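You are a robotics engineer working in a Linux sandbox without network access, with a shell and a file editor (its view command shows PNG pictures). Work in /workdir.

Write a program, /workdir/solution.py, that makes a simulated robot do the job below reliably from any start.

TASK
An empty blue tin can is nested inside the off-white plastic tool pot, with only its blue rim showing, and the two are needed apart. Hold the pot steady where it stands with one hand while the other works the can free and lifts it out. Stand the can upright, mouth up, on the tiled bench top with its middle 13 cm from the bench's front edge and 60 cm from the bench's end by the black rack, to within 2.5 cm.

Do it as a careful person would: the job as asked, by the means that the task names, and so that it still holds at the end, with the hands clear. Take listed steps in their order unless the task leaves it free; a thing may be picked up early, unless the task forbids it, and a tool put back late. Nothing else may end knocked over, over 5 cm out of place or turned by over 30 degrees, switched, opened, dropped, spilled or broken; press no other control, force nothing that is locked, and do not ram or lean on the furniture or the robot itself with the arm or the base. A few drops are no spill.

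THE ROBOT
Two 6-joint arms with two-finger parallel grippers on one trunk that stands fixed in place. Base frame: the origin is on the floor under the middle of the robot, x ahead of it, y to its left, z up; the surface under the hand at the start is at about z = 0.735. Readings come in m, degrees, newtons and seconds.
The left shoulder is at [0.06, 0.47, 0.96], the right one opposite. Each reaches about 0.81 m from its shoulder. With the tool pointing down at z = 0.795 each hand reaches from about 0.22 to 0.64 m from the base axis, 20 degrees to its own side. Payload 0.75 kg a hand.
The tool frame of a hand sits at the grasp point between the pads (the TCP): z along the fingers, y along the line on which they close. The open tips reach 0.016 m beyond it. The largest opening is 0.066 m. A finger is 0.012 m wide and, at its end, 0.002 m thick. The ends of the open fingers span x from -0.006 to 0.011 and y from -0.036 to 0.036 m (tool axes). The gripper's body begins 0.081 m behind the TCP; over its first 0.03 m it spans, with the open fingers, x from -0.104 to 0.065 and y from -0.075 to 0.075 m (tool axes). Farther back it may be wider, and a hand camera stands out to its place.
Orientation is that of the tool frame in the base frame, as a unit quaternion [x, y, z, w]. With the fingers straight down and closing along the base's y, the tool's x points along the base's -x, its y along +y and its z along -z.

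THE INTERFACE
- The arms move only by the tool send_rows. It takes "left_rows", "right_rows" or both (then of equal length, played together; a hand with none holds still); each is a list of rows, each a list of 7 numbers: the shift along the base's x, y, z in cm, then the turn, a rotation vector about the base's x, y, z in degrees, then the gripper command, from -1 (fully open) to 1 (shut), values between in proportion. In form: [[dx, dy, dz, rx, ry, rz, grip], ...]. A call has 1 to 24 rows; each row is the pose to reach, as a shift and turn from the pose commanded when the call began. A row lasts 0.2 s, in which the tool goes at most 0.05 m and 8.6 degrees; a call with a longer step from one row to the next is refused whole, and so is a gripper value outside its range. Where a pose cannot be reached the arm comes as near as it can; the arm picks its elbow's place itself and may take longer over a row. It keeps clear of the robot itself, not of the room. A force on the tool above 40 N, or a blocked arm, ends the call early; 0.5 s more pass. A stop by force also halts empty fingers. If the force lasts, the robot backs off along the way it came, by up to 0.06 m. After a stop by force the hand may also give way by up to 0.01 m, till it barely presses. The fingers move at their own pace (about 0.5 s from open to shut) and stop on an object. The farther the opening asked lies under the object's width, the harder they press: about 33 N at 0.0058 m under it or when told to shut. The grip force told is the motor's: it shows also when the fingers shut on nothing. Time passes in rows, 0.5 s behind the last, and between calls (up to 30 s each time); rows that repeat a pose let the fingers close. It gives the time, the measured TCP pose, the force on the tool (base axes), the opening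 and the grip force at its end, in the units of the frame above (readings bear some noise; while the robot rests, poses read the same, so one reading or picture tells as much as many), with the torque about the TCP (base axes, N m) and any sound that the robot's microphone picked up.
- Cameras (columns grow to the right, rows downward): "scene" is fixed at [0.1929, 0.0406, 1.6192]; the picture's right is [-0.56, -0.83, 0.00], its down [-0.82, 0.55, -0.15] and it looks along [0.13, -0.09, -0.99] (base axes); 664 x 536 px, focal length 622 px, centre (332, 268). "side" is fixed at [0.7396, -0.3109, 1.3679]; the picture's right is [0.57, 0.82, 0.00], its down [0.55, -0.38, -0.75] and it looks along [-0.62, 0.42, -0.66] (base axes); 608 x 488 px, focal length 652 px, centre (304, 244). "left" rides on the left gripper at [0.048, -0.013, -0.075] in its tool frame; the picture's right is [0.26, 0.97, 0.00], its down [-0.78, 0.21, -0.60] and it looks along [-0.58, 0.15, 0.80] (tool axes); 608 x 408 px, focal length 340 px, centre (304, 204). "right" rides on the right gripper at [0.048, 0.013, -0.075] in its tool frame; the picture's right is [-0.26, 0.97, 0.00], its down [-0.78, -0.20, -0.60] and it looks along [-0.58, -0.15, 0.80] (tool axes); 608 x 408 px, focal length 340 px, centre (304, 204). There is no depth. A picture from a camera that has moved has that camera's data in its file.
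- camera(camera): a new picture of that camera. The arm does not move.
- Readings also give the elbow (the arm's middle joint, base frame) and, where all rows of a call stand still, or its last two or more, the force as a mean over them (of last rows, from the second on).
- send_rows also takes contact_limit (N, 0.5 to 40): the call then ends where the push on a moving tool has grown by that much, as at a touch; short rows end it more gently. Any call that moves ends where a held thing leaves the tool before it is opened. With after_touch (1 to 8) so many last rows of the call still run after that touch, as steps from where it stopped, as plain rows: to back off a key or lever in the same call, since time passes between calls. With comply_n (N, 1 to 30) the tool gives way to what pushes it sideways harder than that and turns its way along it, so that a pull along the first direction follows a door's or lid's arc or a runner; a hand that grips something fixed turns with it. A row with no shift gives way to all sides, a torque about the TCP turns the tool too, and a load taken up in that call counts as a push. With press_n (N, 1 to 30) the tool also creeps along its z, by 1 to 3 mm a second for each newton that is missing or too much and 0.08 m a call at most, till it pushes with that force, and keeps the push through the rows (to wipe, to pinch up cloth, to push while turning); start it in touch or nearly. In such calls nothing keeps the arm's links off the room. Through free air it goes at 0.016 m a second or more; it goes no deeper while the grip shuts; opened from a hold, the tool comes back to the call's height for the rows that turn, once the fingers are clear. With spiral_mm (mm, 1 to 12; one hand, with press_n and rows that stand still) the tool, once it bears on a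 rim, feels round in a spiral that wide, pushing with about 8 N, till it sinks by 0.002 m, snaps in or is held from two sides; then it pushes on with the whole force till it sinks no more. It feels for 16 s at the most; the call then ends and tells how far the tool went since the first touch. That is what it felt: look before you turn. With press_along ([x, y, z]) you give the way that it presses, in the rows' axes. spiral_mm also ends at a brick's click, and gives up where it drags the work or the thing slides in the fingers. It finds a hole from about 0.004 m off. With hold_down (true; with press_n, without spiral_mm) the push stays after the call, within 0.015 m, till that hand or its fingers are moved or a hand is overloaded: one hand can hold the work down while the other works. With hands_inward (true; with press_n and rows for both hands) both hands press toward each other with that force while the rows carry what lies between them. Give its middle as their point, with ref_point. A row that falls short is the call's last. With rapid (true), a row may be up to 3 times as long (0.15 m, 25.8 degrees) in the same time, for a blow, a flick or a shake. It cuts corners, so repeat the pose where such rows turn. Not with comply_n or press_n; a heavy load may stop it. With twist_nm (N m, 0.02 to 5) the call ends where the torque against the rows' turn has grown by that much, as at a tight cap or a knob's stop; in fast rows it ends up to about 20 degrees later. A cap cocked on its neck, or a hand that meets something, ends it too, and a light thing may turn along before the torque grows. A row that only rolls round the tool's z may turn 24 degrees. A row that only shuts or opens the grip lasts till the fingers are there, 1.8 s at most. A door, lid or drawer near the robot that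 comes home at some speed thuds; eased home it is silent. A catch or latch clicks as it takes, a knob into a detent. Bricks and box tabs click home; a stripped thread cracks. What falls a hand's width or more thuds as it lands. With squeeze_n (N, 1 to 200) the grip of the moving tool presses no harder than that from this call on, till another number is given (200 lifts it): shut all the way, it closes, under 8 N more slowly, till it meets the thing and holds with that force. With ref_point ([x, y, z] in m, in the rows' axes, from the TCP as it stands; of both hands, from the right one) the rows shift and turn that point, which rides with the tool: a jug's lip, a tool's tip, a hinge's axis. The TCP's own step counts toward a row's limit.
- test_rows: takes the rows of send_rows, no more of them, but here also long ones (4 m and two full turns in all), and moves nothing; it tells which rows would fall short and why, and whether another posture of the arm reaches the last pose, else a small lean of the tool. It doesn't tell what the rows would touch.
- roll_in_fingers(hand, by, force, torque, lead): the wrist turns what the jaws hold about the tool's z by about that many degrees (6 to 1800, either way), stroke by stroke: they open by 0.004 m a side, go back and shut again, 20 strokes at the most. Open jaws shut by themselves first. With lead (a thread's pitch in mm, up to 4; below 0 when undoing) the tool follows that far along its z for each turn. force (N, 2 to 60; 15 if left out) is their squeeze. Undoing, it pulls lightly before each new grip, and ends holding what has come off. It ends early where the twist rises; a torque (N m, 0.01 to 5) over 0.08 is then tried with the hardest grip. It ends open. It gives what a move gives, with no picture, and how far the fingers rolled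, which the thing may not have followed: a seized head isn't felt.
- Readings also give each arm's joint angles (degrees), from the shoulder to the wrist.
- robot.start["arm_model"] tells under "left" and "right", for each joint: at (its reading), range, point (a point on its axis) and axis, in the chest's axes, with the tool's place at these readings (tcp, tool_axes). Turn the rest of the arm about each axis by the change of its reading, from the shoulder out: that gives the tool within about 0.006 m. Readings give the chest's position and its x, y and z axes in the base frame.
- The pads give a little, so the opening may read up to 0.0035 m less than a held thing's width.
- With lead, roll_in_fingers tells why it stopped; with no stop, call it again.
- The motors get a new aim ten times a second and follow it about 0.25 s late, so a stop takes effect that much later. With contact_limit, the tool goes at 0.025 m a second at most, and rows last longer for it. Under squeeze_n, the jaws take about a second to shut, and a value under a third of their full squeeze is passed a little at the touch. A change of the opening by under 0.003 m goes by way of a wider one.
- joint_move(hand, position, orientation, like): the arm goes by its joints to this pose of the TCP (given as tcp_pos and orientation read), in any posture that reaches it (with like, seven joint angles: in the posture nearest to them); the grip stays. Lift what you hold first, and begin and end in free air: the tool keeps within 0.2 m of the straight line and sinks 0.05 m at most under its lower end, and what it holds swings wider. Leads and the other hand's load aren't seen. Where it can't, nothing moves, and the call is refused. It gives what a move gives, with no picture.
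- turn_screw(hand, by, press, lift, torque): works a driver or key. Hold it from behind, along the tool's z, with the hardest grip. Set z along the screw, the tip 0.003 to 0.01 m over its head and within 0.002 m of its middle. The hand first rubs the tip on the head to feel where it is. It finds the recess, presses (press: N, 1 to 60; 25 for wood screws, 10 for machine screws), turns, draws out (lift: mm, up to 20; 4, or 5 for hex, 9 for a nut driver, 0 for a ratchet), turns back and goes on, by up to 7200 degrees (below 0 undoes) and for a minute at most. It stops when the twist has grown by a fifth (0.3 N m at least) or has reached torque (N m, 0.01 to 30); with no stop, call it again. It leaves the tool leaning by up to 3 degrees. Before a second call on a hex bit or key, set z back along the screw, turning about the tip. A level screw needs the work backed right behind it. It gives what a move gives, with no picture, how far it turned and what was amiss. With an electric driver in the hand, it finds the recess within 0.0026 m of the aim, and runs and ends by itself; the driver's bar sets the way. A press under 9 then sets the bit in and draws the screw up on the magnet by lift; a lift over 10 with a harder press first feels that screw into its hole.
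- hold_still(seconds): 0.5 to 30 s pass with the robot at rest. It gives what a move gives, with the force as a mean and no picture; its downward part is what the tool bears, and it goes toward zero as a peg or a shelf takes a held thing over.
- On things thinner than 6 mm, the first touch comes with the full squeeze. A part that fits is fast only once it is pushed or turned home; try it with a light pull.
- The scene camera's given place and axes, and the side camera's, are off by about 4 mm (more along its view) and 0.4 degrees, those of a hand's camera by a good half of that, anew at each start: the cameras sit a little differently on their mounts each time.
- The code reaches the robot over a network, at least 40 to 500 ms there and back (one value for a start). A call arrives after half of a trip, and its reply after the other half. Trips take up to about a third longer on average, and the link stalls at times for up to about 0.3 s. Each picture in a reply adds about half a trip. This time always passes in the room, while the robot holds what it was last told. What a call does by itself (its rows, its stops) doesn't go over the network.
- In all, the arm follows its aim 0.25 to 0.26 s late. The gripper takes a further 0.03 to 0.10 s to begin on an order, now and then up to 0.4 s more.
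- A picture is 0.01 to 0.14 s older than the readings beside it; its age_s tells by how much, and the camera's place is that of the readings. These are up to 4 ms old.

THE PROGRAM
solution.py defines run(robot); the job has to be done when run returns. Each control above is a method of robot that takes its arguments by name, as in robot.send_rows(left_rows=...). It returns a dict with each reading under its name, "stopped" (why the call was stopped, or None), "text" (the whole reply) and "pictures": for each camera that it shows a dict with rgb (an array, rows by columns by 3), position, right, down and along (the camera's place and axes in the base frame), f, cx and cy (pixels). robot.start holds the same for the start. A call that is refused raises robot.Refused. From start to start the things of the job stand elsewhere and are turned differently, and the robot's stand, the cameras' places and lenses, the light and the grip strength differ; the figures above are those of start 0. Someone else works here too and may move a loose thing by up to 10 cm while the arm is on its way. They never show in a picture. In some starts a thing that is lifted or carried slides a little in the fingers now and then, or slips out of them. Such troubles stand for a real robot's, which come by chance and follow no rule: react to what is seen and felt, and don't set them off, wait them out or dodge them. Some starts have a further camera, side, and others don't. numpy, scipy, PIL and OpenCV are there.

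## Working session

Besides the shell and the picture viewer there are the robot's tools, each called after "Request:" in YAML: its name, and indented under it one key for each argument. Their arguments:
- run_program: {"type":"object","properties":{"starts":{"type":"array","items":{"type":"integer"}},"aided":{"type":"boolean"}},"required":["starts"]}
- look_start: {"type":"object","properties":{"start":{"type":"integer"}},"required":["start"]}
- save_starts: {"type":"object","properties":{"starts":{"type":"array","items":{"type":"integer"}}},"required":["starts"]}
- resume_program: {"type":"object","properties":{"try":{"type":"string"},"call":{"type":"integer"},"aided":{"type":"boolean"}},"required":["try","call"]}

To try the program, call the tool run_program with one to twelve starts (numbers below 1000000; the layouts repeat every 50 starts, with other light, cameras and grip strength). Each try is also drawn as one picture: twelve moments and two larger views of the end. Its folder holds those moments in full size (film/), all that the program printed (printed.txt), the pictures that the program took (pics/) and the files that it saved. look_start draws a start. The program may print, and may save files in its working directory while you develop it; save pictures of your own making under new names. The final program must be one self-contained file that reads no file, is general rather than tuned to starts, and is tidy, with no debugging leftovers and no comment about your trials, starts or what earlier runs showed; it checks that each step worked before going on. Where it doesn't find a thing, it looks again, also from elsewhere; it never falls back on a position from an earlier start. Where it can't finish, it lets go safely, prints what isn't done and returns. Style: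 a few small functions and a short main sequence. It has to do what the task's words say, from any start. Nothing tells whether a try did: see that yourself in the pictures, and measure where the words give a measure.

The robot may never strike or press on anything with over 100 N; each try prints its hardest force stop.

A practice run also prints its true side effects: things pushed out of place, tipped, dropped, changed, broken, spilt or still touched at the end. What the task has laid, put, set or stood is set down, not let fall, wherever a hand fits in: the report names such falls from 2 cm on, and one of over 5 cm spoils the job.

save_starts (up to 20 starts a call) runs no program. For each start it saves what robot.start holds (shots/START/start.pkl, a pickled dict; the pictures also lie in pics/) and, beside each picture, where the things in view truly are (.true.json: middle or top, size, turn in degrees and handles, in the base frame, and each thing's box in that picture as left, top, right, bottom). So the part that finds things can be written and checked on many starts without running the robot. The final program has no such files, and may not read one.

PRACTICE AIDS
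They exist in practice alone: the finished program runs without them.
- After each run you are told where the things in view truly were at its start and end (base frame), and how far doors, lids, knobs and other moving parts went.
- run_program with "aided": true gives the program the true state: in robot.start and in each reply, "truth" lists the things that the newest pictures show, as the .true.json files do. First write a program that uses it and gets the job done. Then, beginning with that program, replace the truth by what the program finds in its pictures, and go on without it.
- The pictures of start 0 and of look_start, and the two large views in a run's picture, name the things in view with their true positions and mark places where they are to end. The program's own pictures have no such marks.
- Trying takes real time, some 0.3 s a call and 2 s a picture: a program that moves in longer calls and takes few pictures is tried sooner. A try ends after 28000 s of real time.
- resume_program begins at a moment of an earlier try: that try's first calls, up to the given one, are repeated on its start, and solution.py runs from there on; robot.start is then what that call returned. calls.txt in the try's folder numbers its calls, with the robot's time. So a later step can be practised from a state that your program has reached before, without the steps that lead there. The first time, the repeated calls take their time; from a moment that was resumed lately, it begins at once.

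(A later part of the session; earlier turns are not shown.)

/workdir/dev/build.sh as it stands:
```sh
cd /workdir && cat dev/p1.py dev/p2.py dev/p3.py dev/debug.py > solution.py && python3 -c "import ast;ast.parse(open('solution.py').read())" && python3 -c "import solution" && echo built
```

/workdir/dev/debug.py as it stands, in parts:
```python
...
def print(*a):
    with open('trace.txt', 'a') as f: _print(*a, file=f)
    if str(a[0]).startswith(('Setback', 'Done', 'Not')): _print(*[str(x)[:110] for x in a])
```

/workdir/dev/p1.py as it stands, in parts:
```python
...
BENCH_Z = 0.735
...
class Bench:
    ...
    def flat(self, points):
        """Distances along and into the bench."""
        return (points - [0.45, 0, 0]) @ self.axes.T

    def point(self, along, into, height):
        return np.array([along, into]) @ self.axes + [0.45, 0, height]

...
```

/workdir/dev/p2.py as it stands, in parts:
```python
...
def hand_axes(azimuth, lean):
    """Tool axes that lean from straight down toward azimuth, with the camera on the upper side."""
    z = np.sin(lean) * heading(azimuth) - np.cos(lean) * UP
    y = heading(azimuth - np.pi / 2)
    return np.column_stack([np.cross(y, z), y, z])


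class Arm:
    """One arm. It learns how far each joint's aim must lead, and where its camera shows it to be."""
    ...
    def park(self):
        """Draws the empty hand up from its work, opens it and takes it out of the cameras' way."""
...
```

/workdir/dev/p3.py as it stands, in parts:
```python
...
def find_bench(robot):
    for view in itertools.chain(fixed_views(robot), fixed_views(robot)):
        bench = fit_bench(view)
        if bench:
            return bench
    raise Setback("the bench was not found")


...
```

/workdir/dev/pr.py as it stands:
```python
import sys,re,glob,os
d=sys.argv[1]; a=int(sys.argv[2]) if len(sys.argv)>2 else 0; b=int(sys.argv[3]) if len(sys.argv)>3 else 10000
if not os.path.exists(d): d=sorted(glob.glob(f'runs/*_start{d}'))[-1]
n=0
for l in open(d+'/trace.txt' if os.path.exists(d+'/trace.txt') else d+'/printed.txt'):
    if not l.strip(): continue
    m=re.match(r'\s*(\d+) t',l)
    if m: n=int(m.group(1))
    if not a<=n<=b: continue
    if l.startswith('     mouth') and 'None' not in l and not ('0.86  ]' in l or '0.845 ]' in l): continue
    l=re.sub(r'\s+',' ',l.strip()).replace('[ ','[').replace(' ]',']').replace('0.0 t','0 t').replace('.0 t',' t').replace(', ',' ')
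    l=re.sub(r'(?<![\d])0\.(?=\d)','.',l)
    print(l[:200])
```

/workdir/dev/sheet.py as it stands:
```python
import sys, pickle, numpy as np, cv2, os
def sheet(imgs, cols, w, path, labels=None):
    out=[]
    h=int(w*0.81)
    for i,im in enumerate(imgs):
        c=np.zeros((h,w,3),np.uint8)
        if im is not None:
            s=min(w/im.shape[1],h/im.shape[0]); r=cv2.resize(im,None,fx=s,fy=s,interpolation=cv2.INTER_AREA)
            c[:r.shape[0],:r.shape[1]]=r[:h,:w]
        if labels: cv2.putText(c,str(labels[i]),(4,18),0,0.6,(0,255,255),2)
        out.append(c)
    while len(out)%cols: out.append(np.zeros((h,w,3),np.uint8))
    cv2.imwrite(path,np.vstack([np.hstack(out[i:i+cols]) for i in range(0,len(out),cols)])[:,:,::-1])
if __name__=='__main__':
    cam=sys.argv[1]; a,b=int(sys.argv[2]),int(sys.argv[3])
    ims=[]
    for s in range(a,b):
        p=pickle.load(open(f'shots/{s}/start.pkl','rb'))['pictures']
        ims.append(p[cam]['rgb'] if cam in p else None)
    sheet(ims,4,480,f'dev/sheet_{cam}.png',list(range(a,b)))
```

```bash
cd /workdir; sh dev/build.sh; python3 dev/pr.py runs/016_start32 0 30; ls runs/016_start32/pics | head -20; cat dev/show.py; cat dev/lay.py; python3 dev/lay.py
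```

```text
built
1 t2 L jump [.3399 .47 1.09] err [.5 -1.2 3.5] q [.2 -14.9 0. 99.6 .1 94.9 89.6] lean 0
2 t4 R jump [.3399 -.47 1.09] err [2.3 1.1 2.8] q [.2 -14.8 0. 99.5 0. 94.5 89.7] lean 0
4 t7 L jump [.3605 .3032 1.165] err [-4.6 4.8 6.1] q [25.8 -7.1 0. 77.2 5. 100.3 150.2] lean 10
5 t7 L look False q .84 8834 twist [0. 0. 0.] shift [0. 0. 0.]
6 t12 L jump [.1976 .2545 1.165] err [-.2 1.5 3.7] q [58.9 -22.8 0. 92.2 -2. 100.5 -166.7] lean 10
7 t12 L look False q .98 2413 twist [0. 0. 0.] shift [0. 0. 0.]
8 t18 L jump [.2967 .2823 1.165] err [-6. 2.9 5.5] q [34. -14.1 0. 84.3 7. 101.7 135.8] lean 10
9 t18 L look True q .91 5296 twist [5.4 3.2 -3.9] shift [-36.6 19. -36.3]
10 t20 L jump [.3399 .47 1.09] err [.9 -1.8 3.5] q [.1 -14.7 0. 99.4 .5 95.2 90.1] lean 0
GOAL [.3318 .0905 .845]
mouth .0435 [.6426 -.2378 .86] score .95
mouth .031 [.6465 -.2412 .845] score .70
13 t24 R jump [.6288 -.2533 .9712] err [-1.9 -3.2 9.4] q [18.3 42. 0. 42.9 7.3 77.1 156.2] lean 19
14 t24 R look True q .99 29061 twist [2.4 2.1 -2.1] shift [2.4 -6.8 7.3]
14 t24 R find can [.6453 -.2428 .8461] score .95 moved [-1.2 -1.5 1.1]
15 t28 R move [.6502 -.2351 .8863] err [-.4 -.3 .2] [0. -.3 -0.] F [-27.9 -10.9 -1.3] gap .066 | pot [.646 -.235 .798] y-45 t0; can [.649 -.239 .794] y-45 t0;
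16 t28 R look True q 1.00 27991 twist [2.6 1.8 -2.9] shift [1.9 -7.6 7.4]
16 t28 R find can [.6452 -.2429 .8479] score .93 moved [-.1 -.1 1.8]
17 t30 R set_gap .005 at [.6493 -.2359 .8867] F [-20.7 -7. -.9] gap .0055 | pot [.646 -.235 .798] y-45 t0; can [.649 -.239 .794] y-45 t0;
18 t32 R move [.6501 -.2352 .8641] err [-3.9 -2.2 -8.8] [-.2 1.7 -.3] F [-14.1 -3.5 3.9] gap .0055 | pot [.646 -.235 .798] y-45 t0; can [.649 -.239 .794] y-45 t0;
19 t34 R move [.6501 -.2352 .8641] err [4.8 2.1 6.7] [.3 -.7 -.3] F [3.7 .5 -5.3] gap .0055 | pot [.646 -.235 .798] y-45 t0; can [.649 -.239 .794] y-45 t0;
20 t36 R move [.6501 -.2352 .8641] err [1. .5 3.5] [.4 -.8 -.6] F [32.3 11.1 -2.1] gap .0055 | pot [.646 -.235 .798] y-45 t0; can [.649 -.239 .794] y-45 t0;
21 t38 R move [.6501 -.2352 .8641] err [-2.4 .2 -5.2] [-.2 .8 -.3] F [-9.3 -4.3 2.7] gap .0055 | pot [.646 -.235 .798] y-45 t0; can [.649 -.239 .794] y-45 t0;
22 t39 R move [.6501 -.2352 .8441] err [0. .6 1.] [-.1 0. .1] F [7.4 2.1 5.] gap .0055 | pot [.646 -.235 .798] y-45 t0; can [.649 -.239 .794] y-45 t0;
23 t45 R set_gap .066 at [.6512 -.2356 .8451] F [-11.2 -5.1 3.7] gap .0263 | pot [.646 -.235 .798] y-45 t0; can [.645 -.236 .794] y-47 t0;
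24 t47 R move [.6495 -.2337 .8531] err [.3 -.8 -2.8] [0. -0. .1] F [23.9 8.3 -6.9] gap .0309 | pot [.646 -.235 .798] y-45 t0; can [.648 -.233 .796] y-47 t3;
25 t52 R move [.5748 -.1453 .8574] err [.3 -3.9 -5.5] [-.7 .6 .3] F [26.7 15.3 -5.8] gap .0315 | pot [.576 -.153 .798] y-47 t0; can [.573 -.148 .797] y-47 t3;
26 t54 R move [.5748 -.1453 .8574] err [-.5 -.6 -2.2] [-.2 -.1 .3] F [26.3 14.9 -7.2] gap .0316 | pot [.575 -.15 .798] y-46 t0; can [.573 -.145 .8] y-47 t4;
27 t56 R move [.5822 -.1547 .8581] err [-1.6 .5 1.2] [-.2 .3 0.] F [-22.8 -13.7 -3.] gap .0316 | pot [.575 -.15 .798] y-46 t0; can [.579 -.153 .804] y-47 t3;
28 t58 R move [.5822 -.1547 .8541] err [-.5 1.1 1.5] [-.1 -0. -.1] F [2. 2.4 3.9] gap .0316 | pot [.577 -.15 .798] y-46 t0; can [.581 -.152 .8] y-47 t4;
29 t59 R move [.5822 -.1547 .8501] err [-.8 .9 1.2] [-0. -.2 -.1] F [4.6 3. 1.9] gap .0317 | pot [.577 -.15 .798] y-46 t0; can [.58 -.152 .796] y-47 t4;
30 t60 R move [.5822 -.1547 .8461] err [-.6 .8 5.] [-0. -.2 -.1] F [-16.2 -10.2 4.] gap .0317 | pot [.577 -.15 .798] y-46 t0; can [.581 -.152 .796] y-47 t4;
000_left.json
000_left.png
000_right.json
000_right.png
000_scene.json
000_scene.png
000_side.json
000_side.png
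003_scene.json
003_scene.png
005_left.json
005_left.png
008_left.json
008_left.png
011_left.json
011_left.png
013_scene.json
013_scene.png
014_scene.json
014_scene.png
import sys,pickle,glob; sys.path.insert(0,'dev')
from sheet import sheet
import os
d=sys.argv[1] if len(sys.argv)>1 and sys.argv[1]!='-' else sorted(glob.glob('runs/*'),key=os.path.getmtime)[-1]
import cv2
fs=sorted(glob.glob(d+'/pics/*.png'))
fs=[f for f in fs if not os.path.basename(f).startswith('000')]
if len(sys.argv)>2: fs=eval('fs['+sys.argv[2]+']')
cols=int(sys.argv[3]) if len(sys.argv)>3 else 4
sheet([cv2.imread(f)[:,:,::-1] for f in fs],cols,min(608,1600//cols),'dev/a.png',[os.path.basename(f)[:-4] for f in fs]); print(d)
import sys; sys.path.insert(0,'dev')
import numpy as np, json, glob
from ortho import truth
from mosaic import frame
for s in range(50):
    t={x['name']:x for x in truth(s)} if not isinstance(truth(s),dict) else truth(s)
    o,u,n=frame(s)
    o=np.array(o)[:2];u=np.array(u)[:2];n=np.array(n)[:2]
    p=np.array(t['white tool pot']['centre'])[:2]; g=o+0.2*u+0.115*n
    L=np.array([.06,.47]);R=np.array([.06,-.47])
    b=lambda v: np.degrees(np.arctan2(v[1],v[0]))
    print(s,'pot',p.round(3),'un %.3f %.3f'%((p-o)@u,(p-o)@n),'goal',g.round(3),'dL %.3f dRpot %.3f dRgoal %.3f dLgoal %.3f'%tuple(map(np.linalg.norm,(p-L,p-R,g-R,g-L))),'pot-goal %.3f dir %.0f  bearingR(goal) %.0f bearingL(pot) %.0f'%(np.linalg.norm(p-g),b(p-g),b(g-R),b(p-L)))
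0 pot [ 0.438 -0.099] un 0.380 0.055 goal [0.353 0.071] dL 0.683 dRpot 0.530 dRgoal 0.615 dLgoal 0.496 pot-goal 0.190 dir -63  bearingR(goal) 62 bearingL(pot) -56
1 pot [ 0.434 -0.033] un 0.380 0.049 goal [0.353 0.142] dL 0.627 dRpot 0.575 dRgoal 0.678 dLgoal 0.440 pot-goal 0.192 dir -65  bearingR(goal) 64 bearingL(pot) -53
2 pot [ 0.523 -0.184] un 0.500 0.104 goal [0.318 0.036] dL 0.801 dRpot 0.544 dRgoal 0.568 dLgoal 0.505 pot-goal 0.300 dir -47  bearingR(goal) 63 bearingL(pot) -55
3 pot [ 0.613 -0.132] un 0.526 0.105 goal [0.389 0.106] dL 0.817 dRpot 0.648 dRgoal 0.663 dLgoal 0.491 pot-goal 0.326 dir -47  bearingR(goal) 60 bearingL(pot) -47
4 pot [ 0.593 -0.112] un 0.498 0.105 goal [0.389 0.106] dL 0.789 dRpot 0.642 dRgoal 0.663 dLgoal 0.491 pot-goal 0.298 dir -47  bearingR(goal) 60 bearingL(pot) -48
5 pot [ 0.474 -0.064] un 0.380 0.155 goal [0.318 0.036] dL 0.676 dRpot 0.580 dRgoal 0.568 dLgoal 0.505 pot-goal 0.185 dir -33  bearingR(goal) 63 bearingL(pot) -52
6 pot [ 0.602 -0.192] un 0.562 0.105 goal [0.353 0.071] dL 0.856 dRpot 0.609 dRgoal 0.615 dLgoal 0.496 pot-goal 0.362 dir -47  bearingR(goal) 62 bearingL(pot) -51
7 pot [ 0.608 -0.127] un 0.519 0.105 goal [0.389 0.106] dL 0.810 dRpot 0.646 dRgoal 0.663 dLgoal 0.491 pot-goal 0.319 dir -47  bearingR(goal) 60 bearingL(pot) -47
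8 pot [ 0.525 -0.012] un 0.380 0.178 goal [0.353 0.071] dL 0.670 dRpot 0.653 dRgoal 0.615 dLgoal 0.496 pot-goal 0.190 dir -26  bearingR(goal) 62 bearingL(pot) -46
9 pot [ 0.634 -0.224] un 0.557 0.104 goal [0.389 0.036] dL 0.901 dRpot 0.624 dRgoal 0.603 dLgoal 0.545 pot-goal 0.357 dir -47  bearingR(goal) 57 bearingL(pot) -50
10 pot [ 0.621 -0.211] un 0.538 0.104 goal [0.389 0.036] dL 0.882 dRpot 0.618 dRgoal 0.603 dLgoal 0.545 pot-goal 0.338 dir -47  bearingR(goal) 57 bearingL(pot) -51
11 pot [ 0.537 -0.198] un 0.520 0.104 goal [0.318 0.036] dL 0.821 dRpot 0.549 dRgoal 0.568 dLgoal 0.505 pot-goal 0.320 dir -47  bearingR(goal) 63 bearingL(pot) -54
12 pot [ 0.41  -0.071] un 0.340 0.104 goal [0.318 0.036] dL 0.644 dRpot 0.531 dRgoal 0.568 dLgoal 0.505 pot-goal 0.141 dir -49  bearingR(goal) 63 bearingL(pot) -57
13 pot [ 0.464 -0.074] un 0.380 0.041 goal [0.389 0.106] dL 0.678 dRpot 0.566 dRgoal 0.663 dLgoal 0.491 pot-goal 0.195 dir -67  bearingR(goal) 60 bearingL(pot) -53
14 pot [ 0.454 -0.115] un 0.453 0.105 goal [0.282 0.071] dL 0.705 dRpot 0.530 dRgoal 0.585 dLgoal 0.457 pot-goal 0.253 dir -47  bearingR(goal) 68 bearingL(pot) -56
15 pot [ 0.566 -0.156] un 0.511 0.105 goal [0.353 0.071] dL 0.805 dRpot 0.596 dRgoal 0.615 dLgoal 0.496 pot-goal 0.311 dir -47  bearingR(goal) 62 bearingL(pot) -51
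16 pot [ 0.533 -0.194] un 0.514 0.104 goal [0.318 0.036] dL 0.815 dRpot 0.548 dRgoal 0.568 dLgoal 0.505 pot-goal 0.314 dir -47  bearingR(goal) 63 bearingL(pot) -55
17 pot [ 0.484 -0.073] un 0.444 0.105 goal [0.318 0.107] dL 0.689 dRpot 0.581 dRgoal 0.632 dLgoal 0.446 pot-goal 0.244 dir -47  bearingR(goal) 66 bearingL(pot) -52
18 pot [ 0.522 -0.016] un 0.380 0.173 goal [0.353 0.071] dL 0.671 dRpot 0.648 dRgoal 0.615 dLgoal 0.496 pot-goal 0.190 dir -27  bearingR(goal) 62 bearingL(pot) -46
19 pot [ 0.414 -0.052] un 0.380 0.021 goal [0.353 0.142] dL 0.631 dRpot 0.548 dRgoal 0.678 dLgoal 0.440 pot-goal 0.203 dir -73  bearingR(goal) 64 bearingL(pot) -56
20 pot [ 0.45 -0.04] un 0.347 0.105 goal [0.353 0.071] dL 0.642 dRpot 0.581 dRgoal 0.615 dLgoal 0.496 pot-goal 0.147 dir -49  bearingR(goal) 62 bearingL(pot) -53
21 pot [ 0.511 -0.1  ] un 0.432 0.106 goal [0.353 0.071] dL 0.727 dRpot 0.583 dRgoal 0.615 dLgoal 0.496 pot-goal 0.232 dir -47  bearingR(goal) 62 bearingL(pot) -52
22 pot [ 0.451 -0.112] un 0.348 0.105 goal [ 0.353 -0.   ] dL 0.701 dRpot 0.530 dRgoal 0.554 dLgoal 0.554 pot-goal 0.148 dir -49  bearingR(goal) 58 bearingL(pot) -56
23 pot [ 0.539 -0.069] un 0.380 0.147 goal [0.389 0.036] dL 0.721 dRpot 0.625 dRgoal 0.603 dLgoal 0.545 pot-goal 0.183 dir -35  bearingR(goal) 57 bearingL(pot) -48
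24 pot [ 0.485 -0.075] un 0.446 0.105 goal [0.318 0.106] dL 0.691 dRpot 0.580 dRgoal 0.631 dLgoal 0.447 pot-goal 0.246 dir -47  bearingR(goal) 66 bearingL(pot) -52
25 pot [ 0.433 -0.023] un 0.322 0.105 goal [0.353 0.071] dL 0.618 dRpot 0.582 dRgoal 0.615 dLgoal 0.496 pot-goal 0.123 dir -50  bearingR(goal) 62 bearingL(pot) -53
26 pot [ 0.508 -0.169] un 0.479 0.104 goal [0.318 0.036] dL 0.780 dRpot 0.540 dRgoal 0.568 dLgoal 0.505 pot-goal 0.279 dir -47  bearingR(goal) 63 bearingL(pot) -55
27 pot [ 0.604 -0.194] un 0.514 0.104 goal [0.389 0.036] dL 0.858 dRpot 0.610 dRgoal 0.603 dLgoal 0.545 pot-goal 0.314 dir -47  bearingR(goal) 57 bearingL(pot) -51
28 pot [ 0.602 -0.121] un 0.562 0.105 goal [0.353 0.142] dL 0.802 dRpot 0.645 dRgoal 0.678 dLgoal 0.440 pot-goal 0.362 dir -47  bearingR(goal) 64 bearingL(pot) -47
29 pot [ 0.57  -0.038] un 0.380 0.141 goal [0.424 0.071] dL 0.720 dRpot 0.668 dRgoal 0.652 dLgoal 0.541 pot-goal 0.182 dir -37  bearingR(goal) 56 bearingL(pot) -45
30 pot [ 0.401 -0.062] un 0.327 0.104 goal [0.318 0.036] dL 0.632 dRpot 0.532 dRgoal 0.568 dLgoal 0.505 pot-goal 0.128 dir -50  bearingR(goal) 63 bearingL(pot) -57
31 pot [ 0.475 -0.062] un 0.379 0.057 goal [0.389 0.106] dL 0.675 dRpot 0.582 dRgoal 0.663 dLgoal 0.491 pot-goal 0.188 dir -63  bearingR(goal) 60 bearingL(pot) -52
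32 pot [ 0.646 -0.235] un 0.573 0.105 goal [0.389 0.036] dL 0.917 dRpot 0.631 dRgoal 0.603 dLgoal 0.545 pot-goal 0.373 dir -47  bearingR(goal) 57 bearingL(pot) -50
33 pot [0.526 0.059] un 0.380 0.179 goal [0.353 0.142] dL 0.621 dRpot 0.705 dRgoal 0.678 dLgoal 0.440 pot-goal 0.191 dir -26  bearingR(goal) 64 bearingL(pot) -41
34 pot [ 0.536 -0.126] un 0.518 0.104 goal [0.318 0.107] dL 0.763 dRpot 0.587 dRgoal 0.632 dLgoal 0.446 pot-goal 0.319 dir -47  bearingR(goal) 66 bearingL(pot) -51
35 pot [0.557 0.02 ] un 0.379 0.173 goal [0.389 0.106] dL 0.670 dRpot 0.698 dRgoal 0.663 dLgoal 0.491 pot-goal 0.188 dir -27  bearingR(goal) 60 bearingL(pot) -42
36 pot [ 0.557 -0.147] un 0.498 0.105 goal [0.353 0.071] dL 0.792 dRpot 0.593 dRgoal 0.615 dLgoal 0.496 pot-goal 0.298 dir -47  bearingR(goal) 62 bearingL(pot) -51
37 pot [ 0.482 -0.056] un 0.380 0.166 goal [0.318 0.036] dL 0.674 dRpot 0.591 dRgoal 0.568 dLgoal 0.505 pot-goal 0.188 dir -29  bearingR(goal) 63 bearingL(pot) -51
38 pot [ 0.483 -0.002] un 0.293 0.105 goal [0.424 0.071] dL 0.634 dRpot 0.631 dRgoal 0.652 dLgoal 0.541 pot-goal 0.093 dir -51  bearingR(goal) 56 bearingL(pot) -48
39 pot [0.505 0.038] un 0.380 0.149 goal [0.353 0.142] dL 0.620 dRpot 0.675 dRgoal 0.678 dLgoal 0.440 pot-goal 0.184 dir -34  bearingR(goal) 64 bearingL(pot) -44
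40 pot [ 0.446 -0.107] un 0.341 0.105 goal [ 0.353 -0.   ] dL 0.694 dRpot 0.530 dRgoal 0.554 dLgoal 0.554 pot-goal 0.141 dir -49  bearingR(goal) 58 bearingL(pot) -56
41 pot [ 0.54  -0.059] un 0.423 0.105 goal [0.389 0.106] dL 0.714 dRpot 0.632 dRgoal 0.663 dLgoal 0.491 pot-goal 0.223 dir -48  bearingR(goal) 60 bearingL(pot) -48
42 pot [ 0.547 -0.137] un 0.533 0.105 goal [0.318 0.106] dL 0.778 dRpot 0.590 dRgoal 0.631 dLgoal 0.447 pot-goal 0.333 dir -47  bearingR(goal) 66 bearingL(pot) -51
43 pot [ 0.477 -0.138] un 0.435 0.104 goal [0.318 0.036] dL 0.737 dRpot 0.533 dRgoal 0.568 dLgoal 0.505 pot-goal 0.235 dir -48  bearingR(goal) 63 bearingL(pot) -56
44 pot [ 0.649 -0.168] un 0.577 0.105 goal [0.389 0.106] dL 0.868 dRpot 0.662 dRgoal 0.663 dLgoal 0.491 pot-goal 0.377 dir -47  bearingR(goal) 60 bearingL(pot) -47
45 pot [ 0.643 -0.233] un 0.569 0.104 goal [0.389 0.036] dL 0.913 dRpot 0.629 dRgoal 0.603 dLgoal 0.545 pot-goal 0.369 dir -47  bearingR(goal) 57 bearingL(pot) -50
46 pot [ 0.312 -0.08 ] un 0.380 0.027 goal [0.4 0.1] dL 0.605 dRpot 0.464 dRgoal 0.664 dLgoal 0.502 pot-goal 0.200 dir -116  bearingR(goal) 59 bearingL(pot) -65
47 pot [ 0.533 -0.123] un 0.414 0.104 goal [0.389 0.036] dL 0.759 dRpot 0.587 dRgoal 0.603 dLgoal 0.545 pot-goal 0.214 dir -48  bearingR(goal) 57 bearingL(pot) -51
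48 pot [ 0.312 -0.08 ] un 0.380 0.027 goal [0.4 0.1] dL 0.605 dRpot 0.464 dRgoal 0.664 dLgoal 0.502 pot-goal 0.200 dir -116  bearingR(goal) 59 bearingL(pot) -65
49 pot [ 0.533 -0.123] un 0.414 0.104 goal [0.389 0.036] dL 0.759 dRpot 0.587 dRgoal 0.603 dLgoal 0.545 pot-goal 0.214 dir -48  bearingR(goal) 57 bearingL(pot) -51
```

```bash
cd /workdir; python3 - <<'E'
import sys; sys.path.insert(0,'dev')
from sheet import sheet
import cv2
d='runs/016_start32/pics/'
fs=['003_scene','005_left','008_left','011_left','000_side','013_scene']
sheet([cv2.imread(d+f+'.png')[:,:,::-1] for f in fs],3,600,'dev/a.png',fs)
E
cat dev/t14.py; cat dev/mosaic.py | head -30
```

```text
import sys,pickle,glob; sys.path.insert(0,'dev')
exec(open('dev/p1.py').read())
from mosaic import frame
for d in sys.argv[1:]:
    s=int(d.split('start')[1]); LOG=pickle.load(open(d+'/log.pkl','rb')); o,U,N=frame(s%50)
    B=Bench(bearing(U),0,0); B.offset=B.flat(o+0.1187*U+0.1462*N); B.front=B.flat(o)[1]-0.015
    for i,(name,arg,rep) in enumerate(LOG):
        if name!='camera' or arg['camera']!='left': continue
        v=View(rep['pictures']['left']); v.quality=(0,0); v.last=None; ok=register(v,B,0.14); e=fit_end(v,B) if ok else None
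        print(d,i,ok,round(v.quality[0],2),None if e is None else round((e-B.flat(o)[0]+0.4)*1000,1),v.last)
import sys,os; sys.path.insert(0,'dev')
from ortho import *
def frame(s):
    t=truth(s)['tiled bench top']; a=np.radians(t['yaw']); u=np.array([np.cos(a),np.sin(a),0]); n=np.array([-u[1],u[0],0])
    return np.array(t['top'])-0.85*u-0.115*n,u,n
if __name__=='__main__':
    res=0.001; u=np.arange(-0.5,1.0,res); n=np.arange(1.0,-0.1,-res); st=[]
    for s in range(50):
        o,U,N=frame(s); P=o+u[None,:,None]*U+n[:,None,None]*N
        S=pickle.load(open(f'shots/{s}/start.pkl','rb'))
        for c in ('scene','side'):
            p=S['pictures'][c]; q,d=proj(p,P); q[d<0]=-5
            im=cv2.remap(p['rgb'],q[...,0].astype('f4')-.5,q[...,1].astype('f4')-.5,cv2.INTER_LINEAR)
            st.append(im)
    st=np.array(st); ok=st.max(-1)>0
    m=(st.sum(0,dtype='f4')/np.maximum(ok.sum(0),1)[...,None]).astype('u1')
    np.save('dev/mosaic.npy',m)
    for a in np.arange(-1,1.1,0.1):
        x=int(round((a+0.5)/res)); y=int(round((1.0-a)/res))
        cv2.line(m,(x,0),(x,1100),(0,255,255)); cv2.putText(m,f'{a:.1f}',(x+2,22),0,0.45,(0,255,255))
        cv2.line(m,(0,y),(1500,y),(0,255,255)); cv2.putText(m,f'{a:.1f}',(10,y-3),0,0.45,(0,255,255))
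    cv2.imwrite('dev/a.png',m[:,:,::-1])
```

View /workdir/dev/a.png

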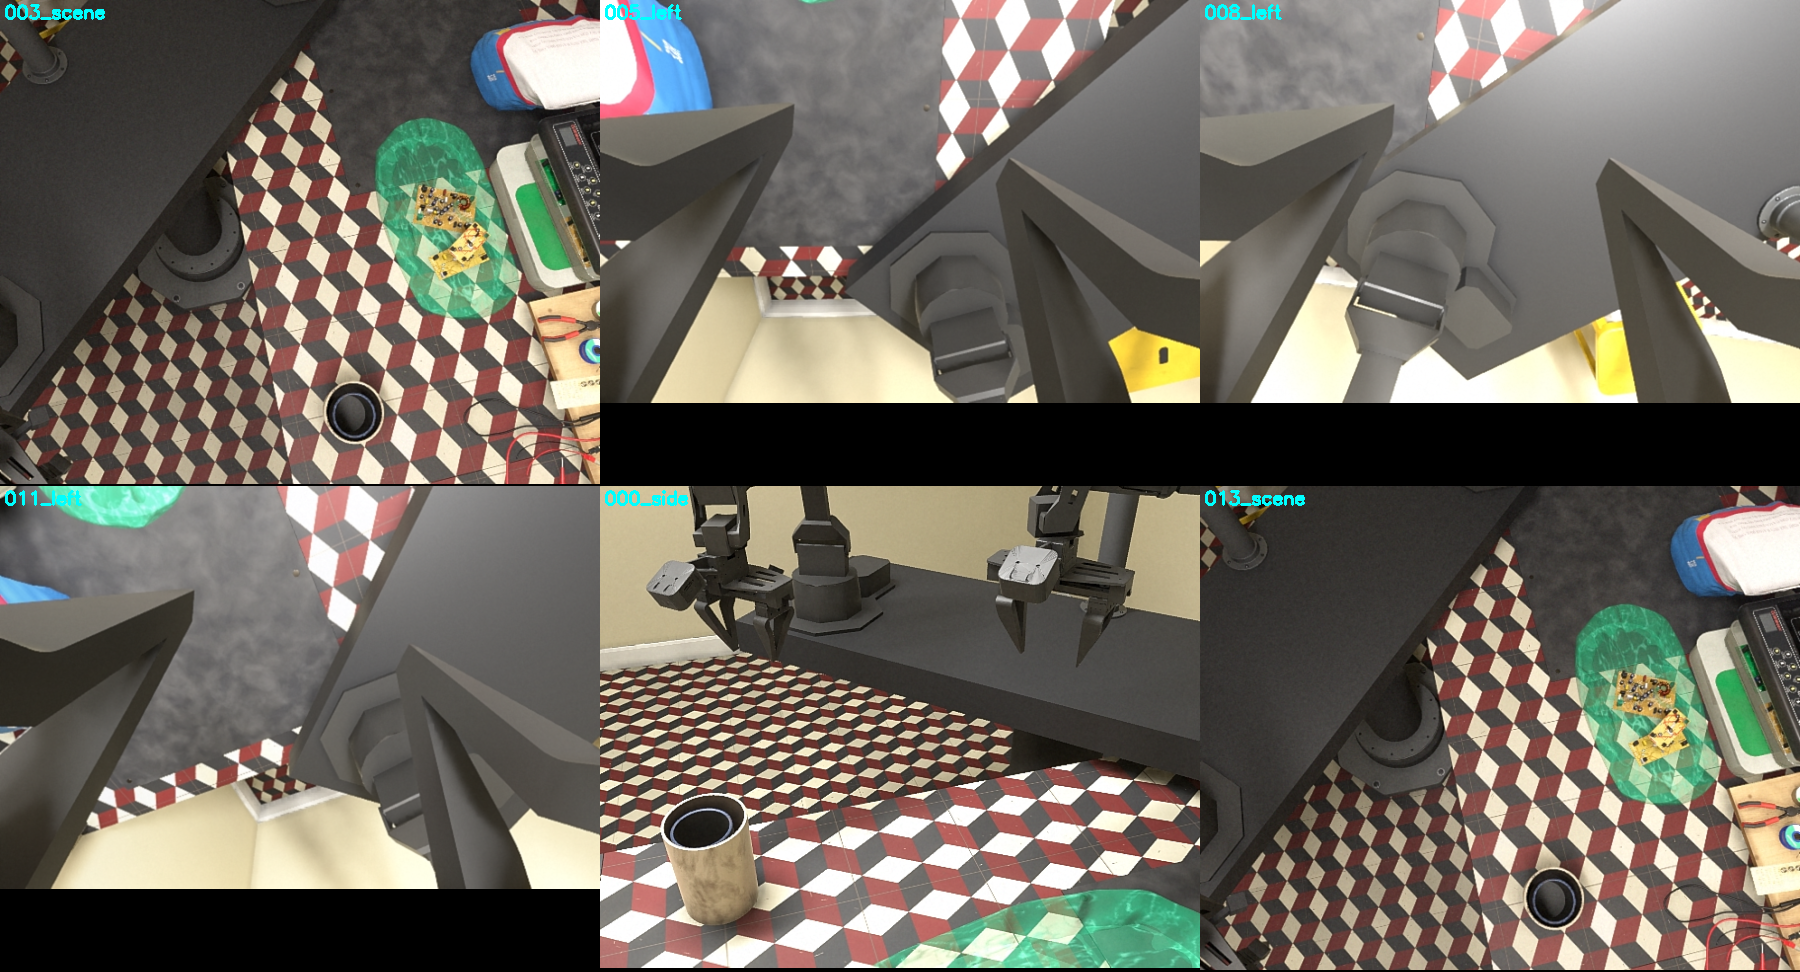

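```bash
cd /workdir; cat > dev/collect.py <<'E'

def run(robot):
    left, right = Arm(robot, "left"), Arm(robot, "right")
    left.park(); right.park()
    bench = left.bench = right.bench = find_bench(robot)
    u0 = bench.flat(left.shoulder)[0]
    for sweep, h, swing, lean in (([(0.55,0.3),(0.45,0.3),(0.35,0.3)], 0.43, -0.2, 0.17), ([(0.5,0.12),(0.42,0.16),(0.34,0.2)], 0.5, -0.6, 0.25), ([(0.3,0.35)], 0.5, 1.2, 0.35), ([(0.25,0.3)], 0.5, 1.57, 0.35)):
        for i, (a, n) in enumerate(sweep):
            p, A = bench.point(u0 + a, bench.front + n, BENCH_Z + h), hand_axes(bench.yaw + swing, lean)
            try:
                (left.move if i else left.jump)(p, A)
            except (Setback, robot.Refused) as e: print('Setback', e)
            robot.camera(camera='left')
    left.park()
E
cat dev/p1.py dev/p2.py dev/p3.py dev/collect.py dev/debug.py > solution.py; python3 -c "import solution"
```

```text
(no output)
```

Request:
run_program:
  starts: [32,46,14,33]
  aided: true

```text
start 32: the program ran to its end; ended at 31 s after 20 calls; force stops 0; side effects: none; picture: runs/017_start32/film.png
truly, at the start (base frame, m): white tool pot middle [0.646, -0.235, 0.798], turned -45.0 degrees; blue tool can middle [0.649, -0.239, 0.794], turned -45.0 degrees; tiled bench top top [0.849, -0.424, 0.735], turned -45.0 degrees; green carrier bag middle [0.616, 0.173, 0.762]; brown scrap board middle [0.615, 0.205, 0.746], turned -70.0 degrees; yellow scrap board middle [0.686, 0.16, 0.758], turned -13.0 degrees; key scrap board middle [0.686, 0.127, 0.746], turned -35.0 degrees
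truly, at the end (base frame, m): white tool pot middle [0.646, -0.235, 0.798], turned -45.0 degrees; blue tool can middle [0.649, -0.239, 0.794], turned -45.0 degrees; white woven sack middle [0.656, 0.564, 0.846], turned -45.0 degrees
truly, parts that move: cooker less key slides from 0 (shut) to 1 (open) mm: -0 at the start, -0 to -0 on the way, -0 at the end; cooker more key slides from 0 (shut) to 1 (open) mm: -0 at the start, -0 to -0 on the way, -0 at the end; cooker rice key slides from 0 (shut) to 1 (open) mm: -0 at the start, -0 to -0 on the way, -0 at the end; cooker timer key slides from 0 (shut) to 1 (open) mm: -0 at the start, -0 to -0 on the way, -0 at the end; cooker milk key slides from 0 (shut) to 1 (open) mm: -0 at the start, -0 to -0 on the way, -0 at the end; cooker soup key slides from 0 (shut) to 1 (open) mm: -0 at the start, -0 to -0 on the way, -0 at the end; cooker fry key slides from 0 (shut) to 1 (open) mm: -0 at the start, -0 to -0 on the way, -0 at the end; cooker lock key slides from 0 (shut) to 1 (open) mm: -0 at the start, -0 to -0 on the way, -0 at the end

start 46: the program ran to its end; ended at 45 s after 21 calls; force stops 0; side effects: none; picture: runs/017_start46/film.png
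truly, at the start (base frame, m): white tool pot middle [0.312, -0.08, 0.798], turned -90.0 degrees; blue tool can middle [0.312, -0.085, 0.794], turned -90.0 degrees; tiled bench top top [0.4, -0.55, 0.735], turned -90.0 degrees; green carrier bag middle [0.658, 0.037, 0.762]; brown scrap board middle [0.68, 0.06, 0.746], turned -115.0 degrees
truly, at the end (base frame, m): white tool pot middle [0.312, -0.08, 0.798], turned -90.0 degrees; blue tool can middle [0.312, -0.085, 0.794], turned -90.0 degrees; tiled bench top top [0.4, -0.55, 0.735], turned -90.0 degrees; soldering gun plug middle [0.568, -0.625, 0.773], turned -99.0 degrees
truly, parts that move: cooker less key slides from 0 (shut) to 1 (open) mm: -0 at the start, -0 to -0 on the way, -0 at the end; cooker rice key slides from 0 (shut) to 1 (open) mm: -0 at the start, -0 to -0 on the way, -0 at the end; cooker power key slides from 0 (shut) to 2 (open) mm: -0 at the start, -0 to -0 on the way, -0 at the end; cooker more key slides from 0 (shut) to 1 (open) mm: -0 at the start, -0 to -0 on the way, -0 at the end; cooker timer key slides from 0 (shut) to 1 (open) mm: -0 at the start, -0 to -0 on the way, -0 at the end; cooker milk key slides from 0 (shut) to 1 (open) mm: -0 at the start, -0 to -0 on the way, -0 at the end; cooker soup key slides from 0 (shut) to 1 (open) mm: -0 at the start, -0 to -0 on the way, -0 at the end; cooker fry key slides from 0 (shut) to 1 (open) mm: -0 at the start, -0 to -0 on the way, -0 at the end
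Setback it found no way there; nothing moved

start 14: the program ran to its end; ended at 31 s after 20 calls; force stops 0; side effects: none; picture: runs/017_start14/film.png
truly, at the start (base frame, m): white tool pot middle [0.454, -0.115, 0.798], turned -45.0 degrees; blue tool can middle [0.457, -0.118, 0.794], turned -45.0 degrees; tiled bench top top [0.742, -0.389, 0.735], turned -45.0 degrees; green carrier bag middle [0.51, 0.209, 0.762]; brown scrap board middle [0.509, 0.24, 0.746], turned -70.0 degrees; yellow scrap board middle [0.58, 0.195, 0.758], turned -13.0 degrees; key scrap board middle [0.58, 0.163, 0.746], turned -35.0 degrees; cooker rice key middle [0.691, 0.327, 0.895], slid to -0.0 (shut 0.0, open 0.001); cooker milk key middle [0.708, 0.31, 0.894], slid to -0.0 (shut 0.0, open 0.001); cooker soup key middle [0.693, 0.349, 0.895], slid to -0.0 (shut 0.0, open 0.001); cooker fry key middle [0.71, 0.332, 0.894], slid to -0.0 (shut 0.0, open 0.001); stored circuit board middle [0.639, 0.366, 0.755], turned -48.0 degrees; stored circuit board middle [0.677, 0.394, 0.818], turned -42.0 degrees; stored circuit board middle [0.728, 0.279, 0.754], turned -45.0 degrees; long nose pliers handle middle [0.796, 0.145, 0.785], turned to 0.0 degrees (shut 0.0, open 32.0); stored circuit board middle [0.766, 0.311, 0.816], turned -39.0 degrees
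truly, at the end (base frame, m): white tool pot middle [0.454, -0.115, 0.798], turned -45.0 degrees; blue tool can middle [0.457, -0.118, 0.794], turned -45.0 degrees; white woven sack middle [0.55, 0.6, 0.846], turned -45.0 degrees
truly, parts that move: cooker rice key slides from 0 (shut) to 1 (open) mm: -0 at the start, -0 to -0 on the way, -0 at the end; cooker milk key slides from 0 (shut) to 1 (open) mm: -0 at the start, -0 to -0 on the way, -0 at the end; cooker soup key slides from 0 (shut) to 1 (open) mm: -0 at the start, -0 to -0 on the way, -0 at the end; cooker fry key slides from 0 (shut) to 1 (open) mm: -0 at the start, -0 to -0 on the way, -0 at the end; long nose pliers handle turns from 0 (shut) to 32 (open) degrees: 0 at the start, 0 to 0 on the way, 0 at the end; cooker lock key slides from 0 (shut) to 1 (open) mm: -0 at the start, -0 to -0 on the way, -0 at the end; cooker power key slides from 0 (shut) to 2 (open) mm: -0 at the start, -0 to -0 on the way, -0 at the end; cooker warm key slides from 0 (shut) to 1 (open) mm: -0 at the start, -0 to -0 on the way, -0 at the end

start 33: the program ran to its end; ended at 30 s after 20 calls; force stops 0; side effects: none; picture: runs/017_start33/film.png
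truly, at the start (base frame, m): white tool pot middle [0.526, 0.059, 0.798], turned -45.0 degrees; blue tool can middle [0.53, 0.056, 0.794], turned -45.0 degrees; tiled bench top top [0.813, -0.318, 0.735], turned -45.0 degrees; green carrier bag middle [0.581, 0.279, 0.762]; brown scrap board middle [0.58, 0.311, 0.746], turned -70.0 degrees; yellow scrap board middle [0.651, 0.266, 0.758], turned -13.0 degrees; key scrap board middle [0.651, 0.233, 0.746], turned -35.0 degrees
truly, at the end (base frame, m): white tool pot middle [0.526, 0.059, 0.798], turned -45.0 degrees; blue tool can middle [0.53, 0.056, 0.794], turned -45.0 degrees; brown scrap board middle [0.58, 0.311, 0.746], turned -70.0 degrees
truly, parts that move: cooker milk key slides from 0 (shut) to 1 (open) mm: -0 at the start, -0 to -0 on the way, -0 at the end; cooker lock key slides from 0 (shut) to 1 (open) mm: -0 at the start, -0 to -0 on the way, -0 at the end; cooker power key slides from 0 (shut) to 2 (open) mm: -0 at the start, -0 to -0 on the way, -0 at the end
```

```bash
cd /workdir; python3 - <<'E'
import sys,glob,os; sys.path.insert(0,'dev')
from sheet import sheet
import cv2
fs=[]
for s in (32,14,46):
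    fs+=sorted(f for f in glob.glob(f'runs/017_start{s}/pics/*left.png') if '000_' not in f)
sheet([cv2.imread(f)[:,:,::-1] for f in fs],4,450,'dev/a.png',[f[14:16]+os.path.basename(f)[:-4] for f in fs])
E
```

```text
(no output)
```

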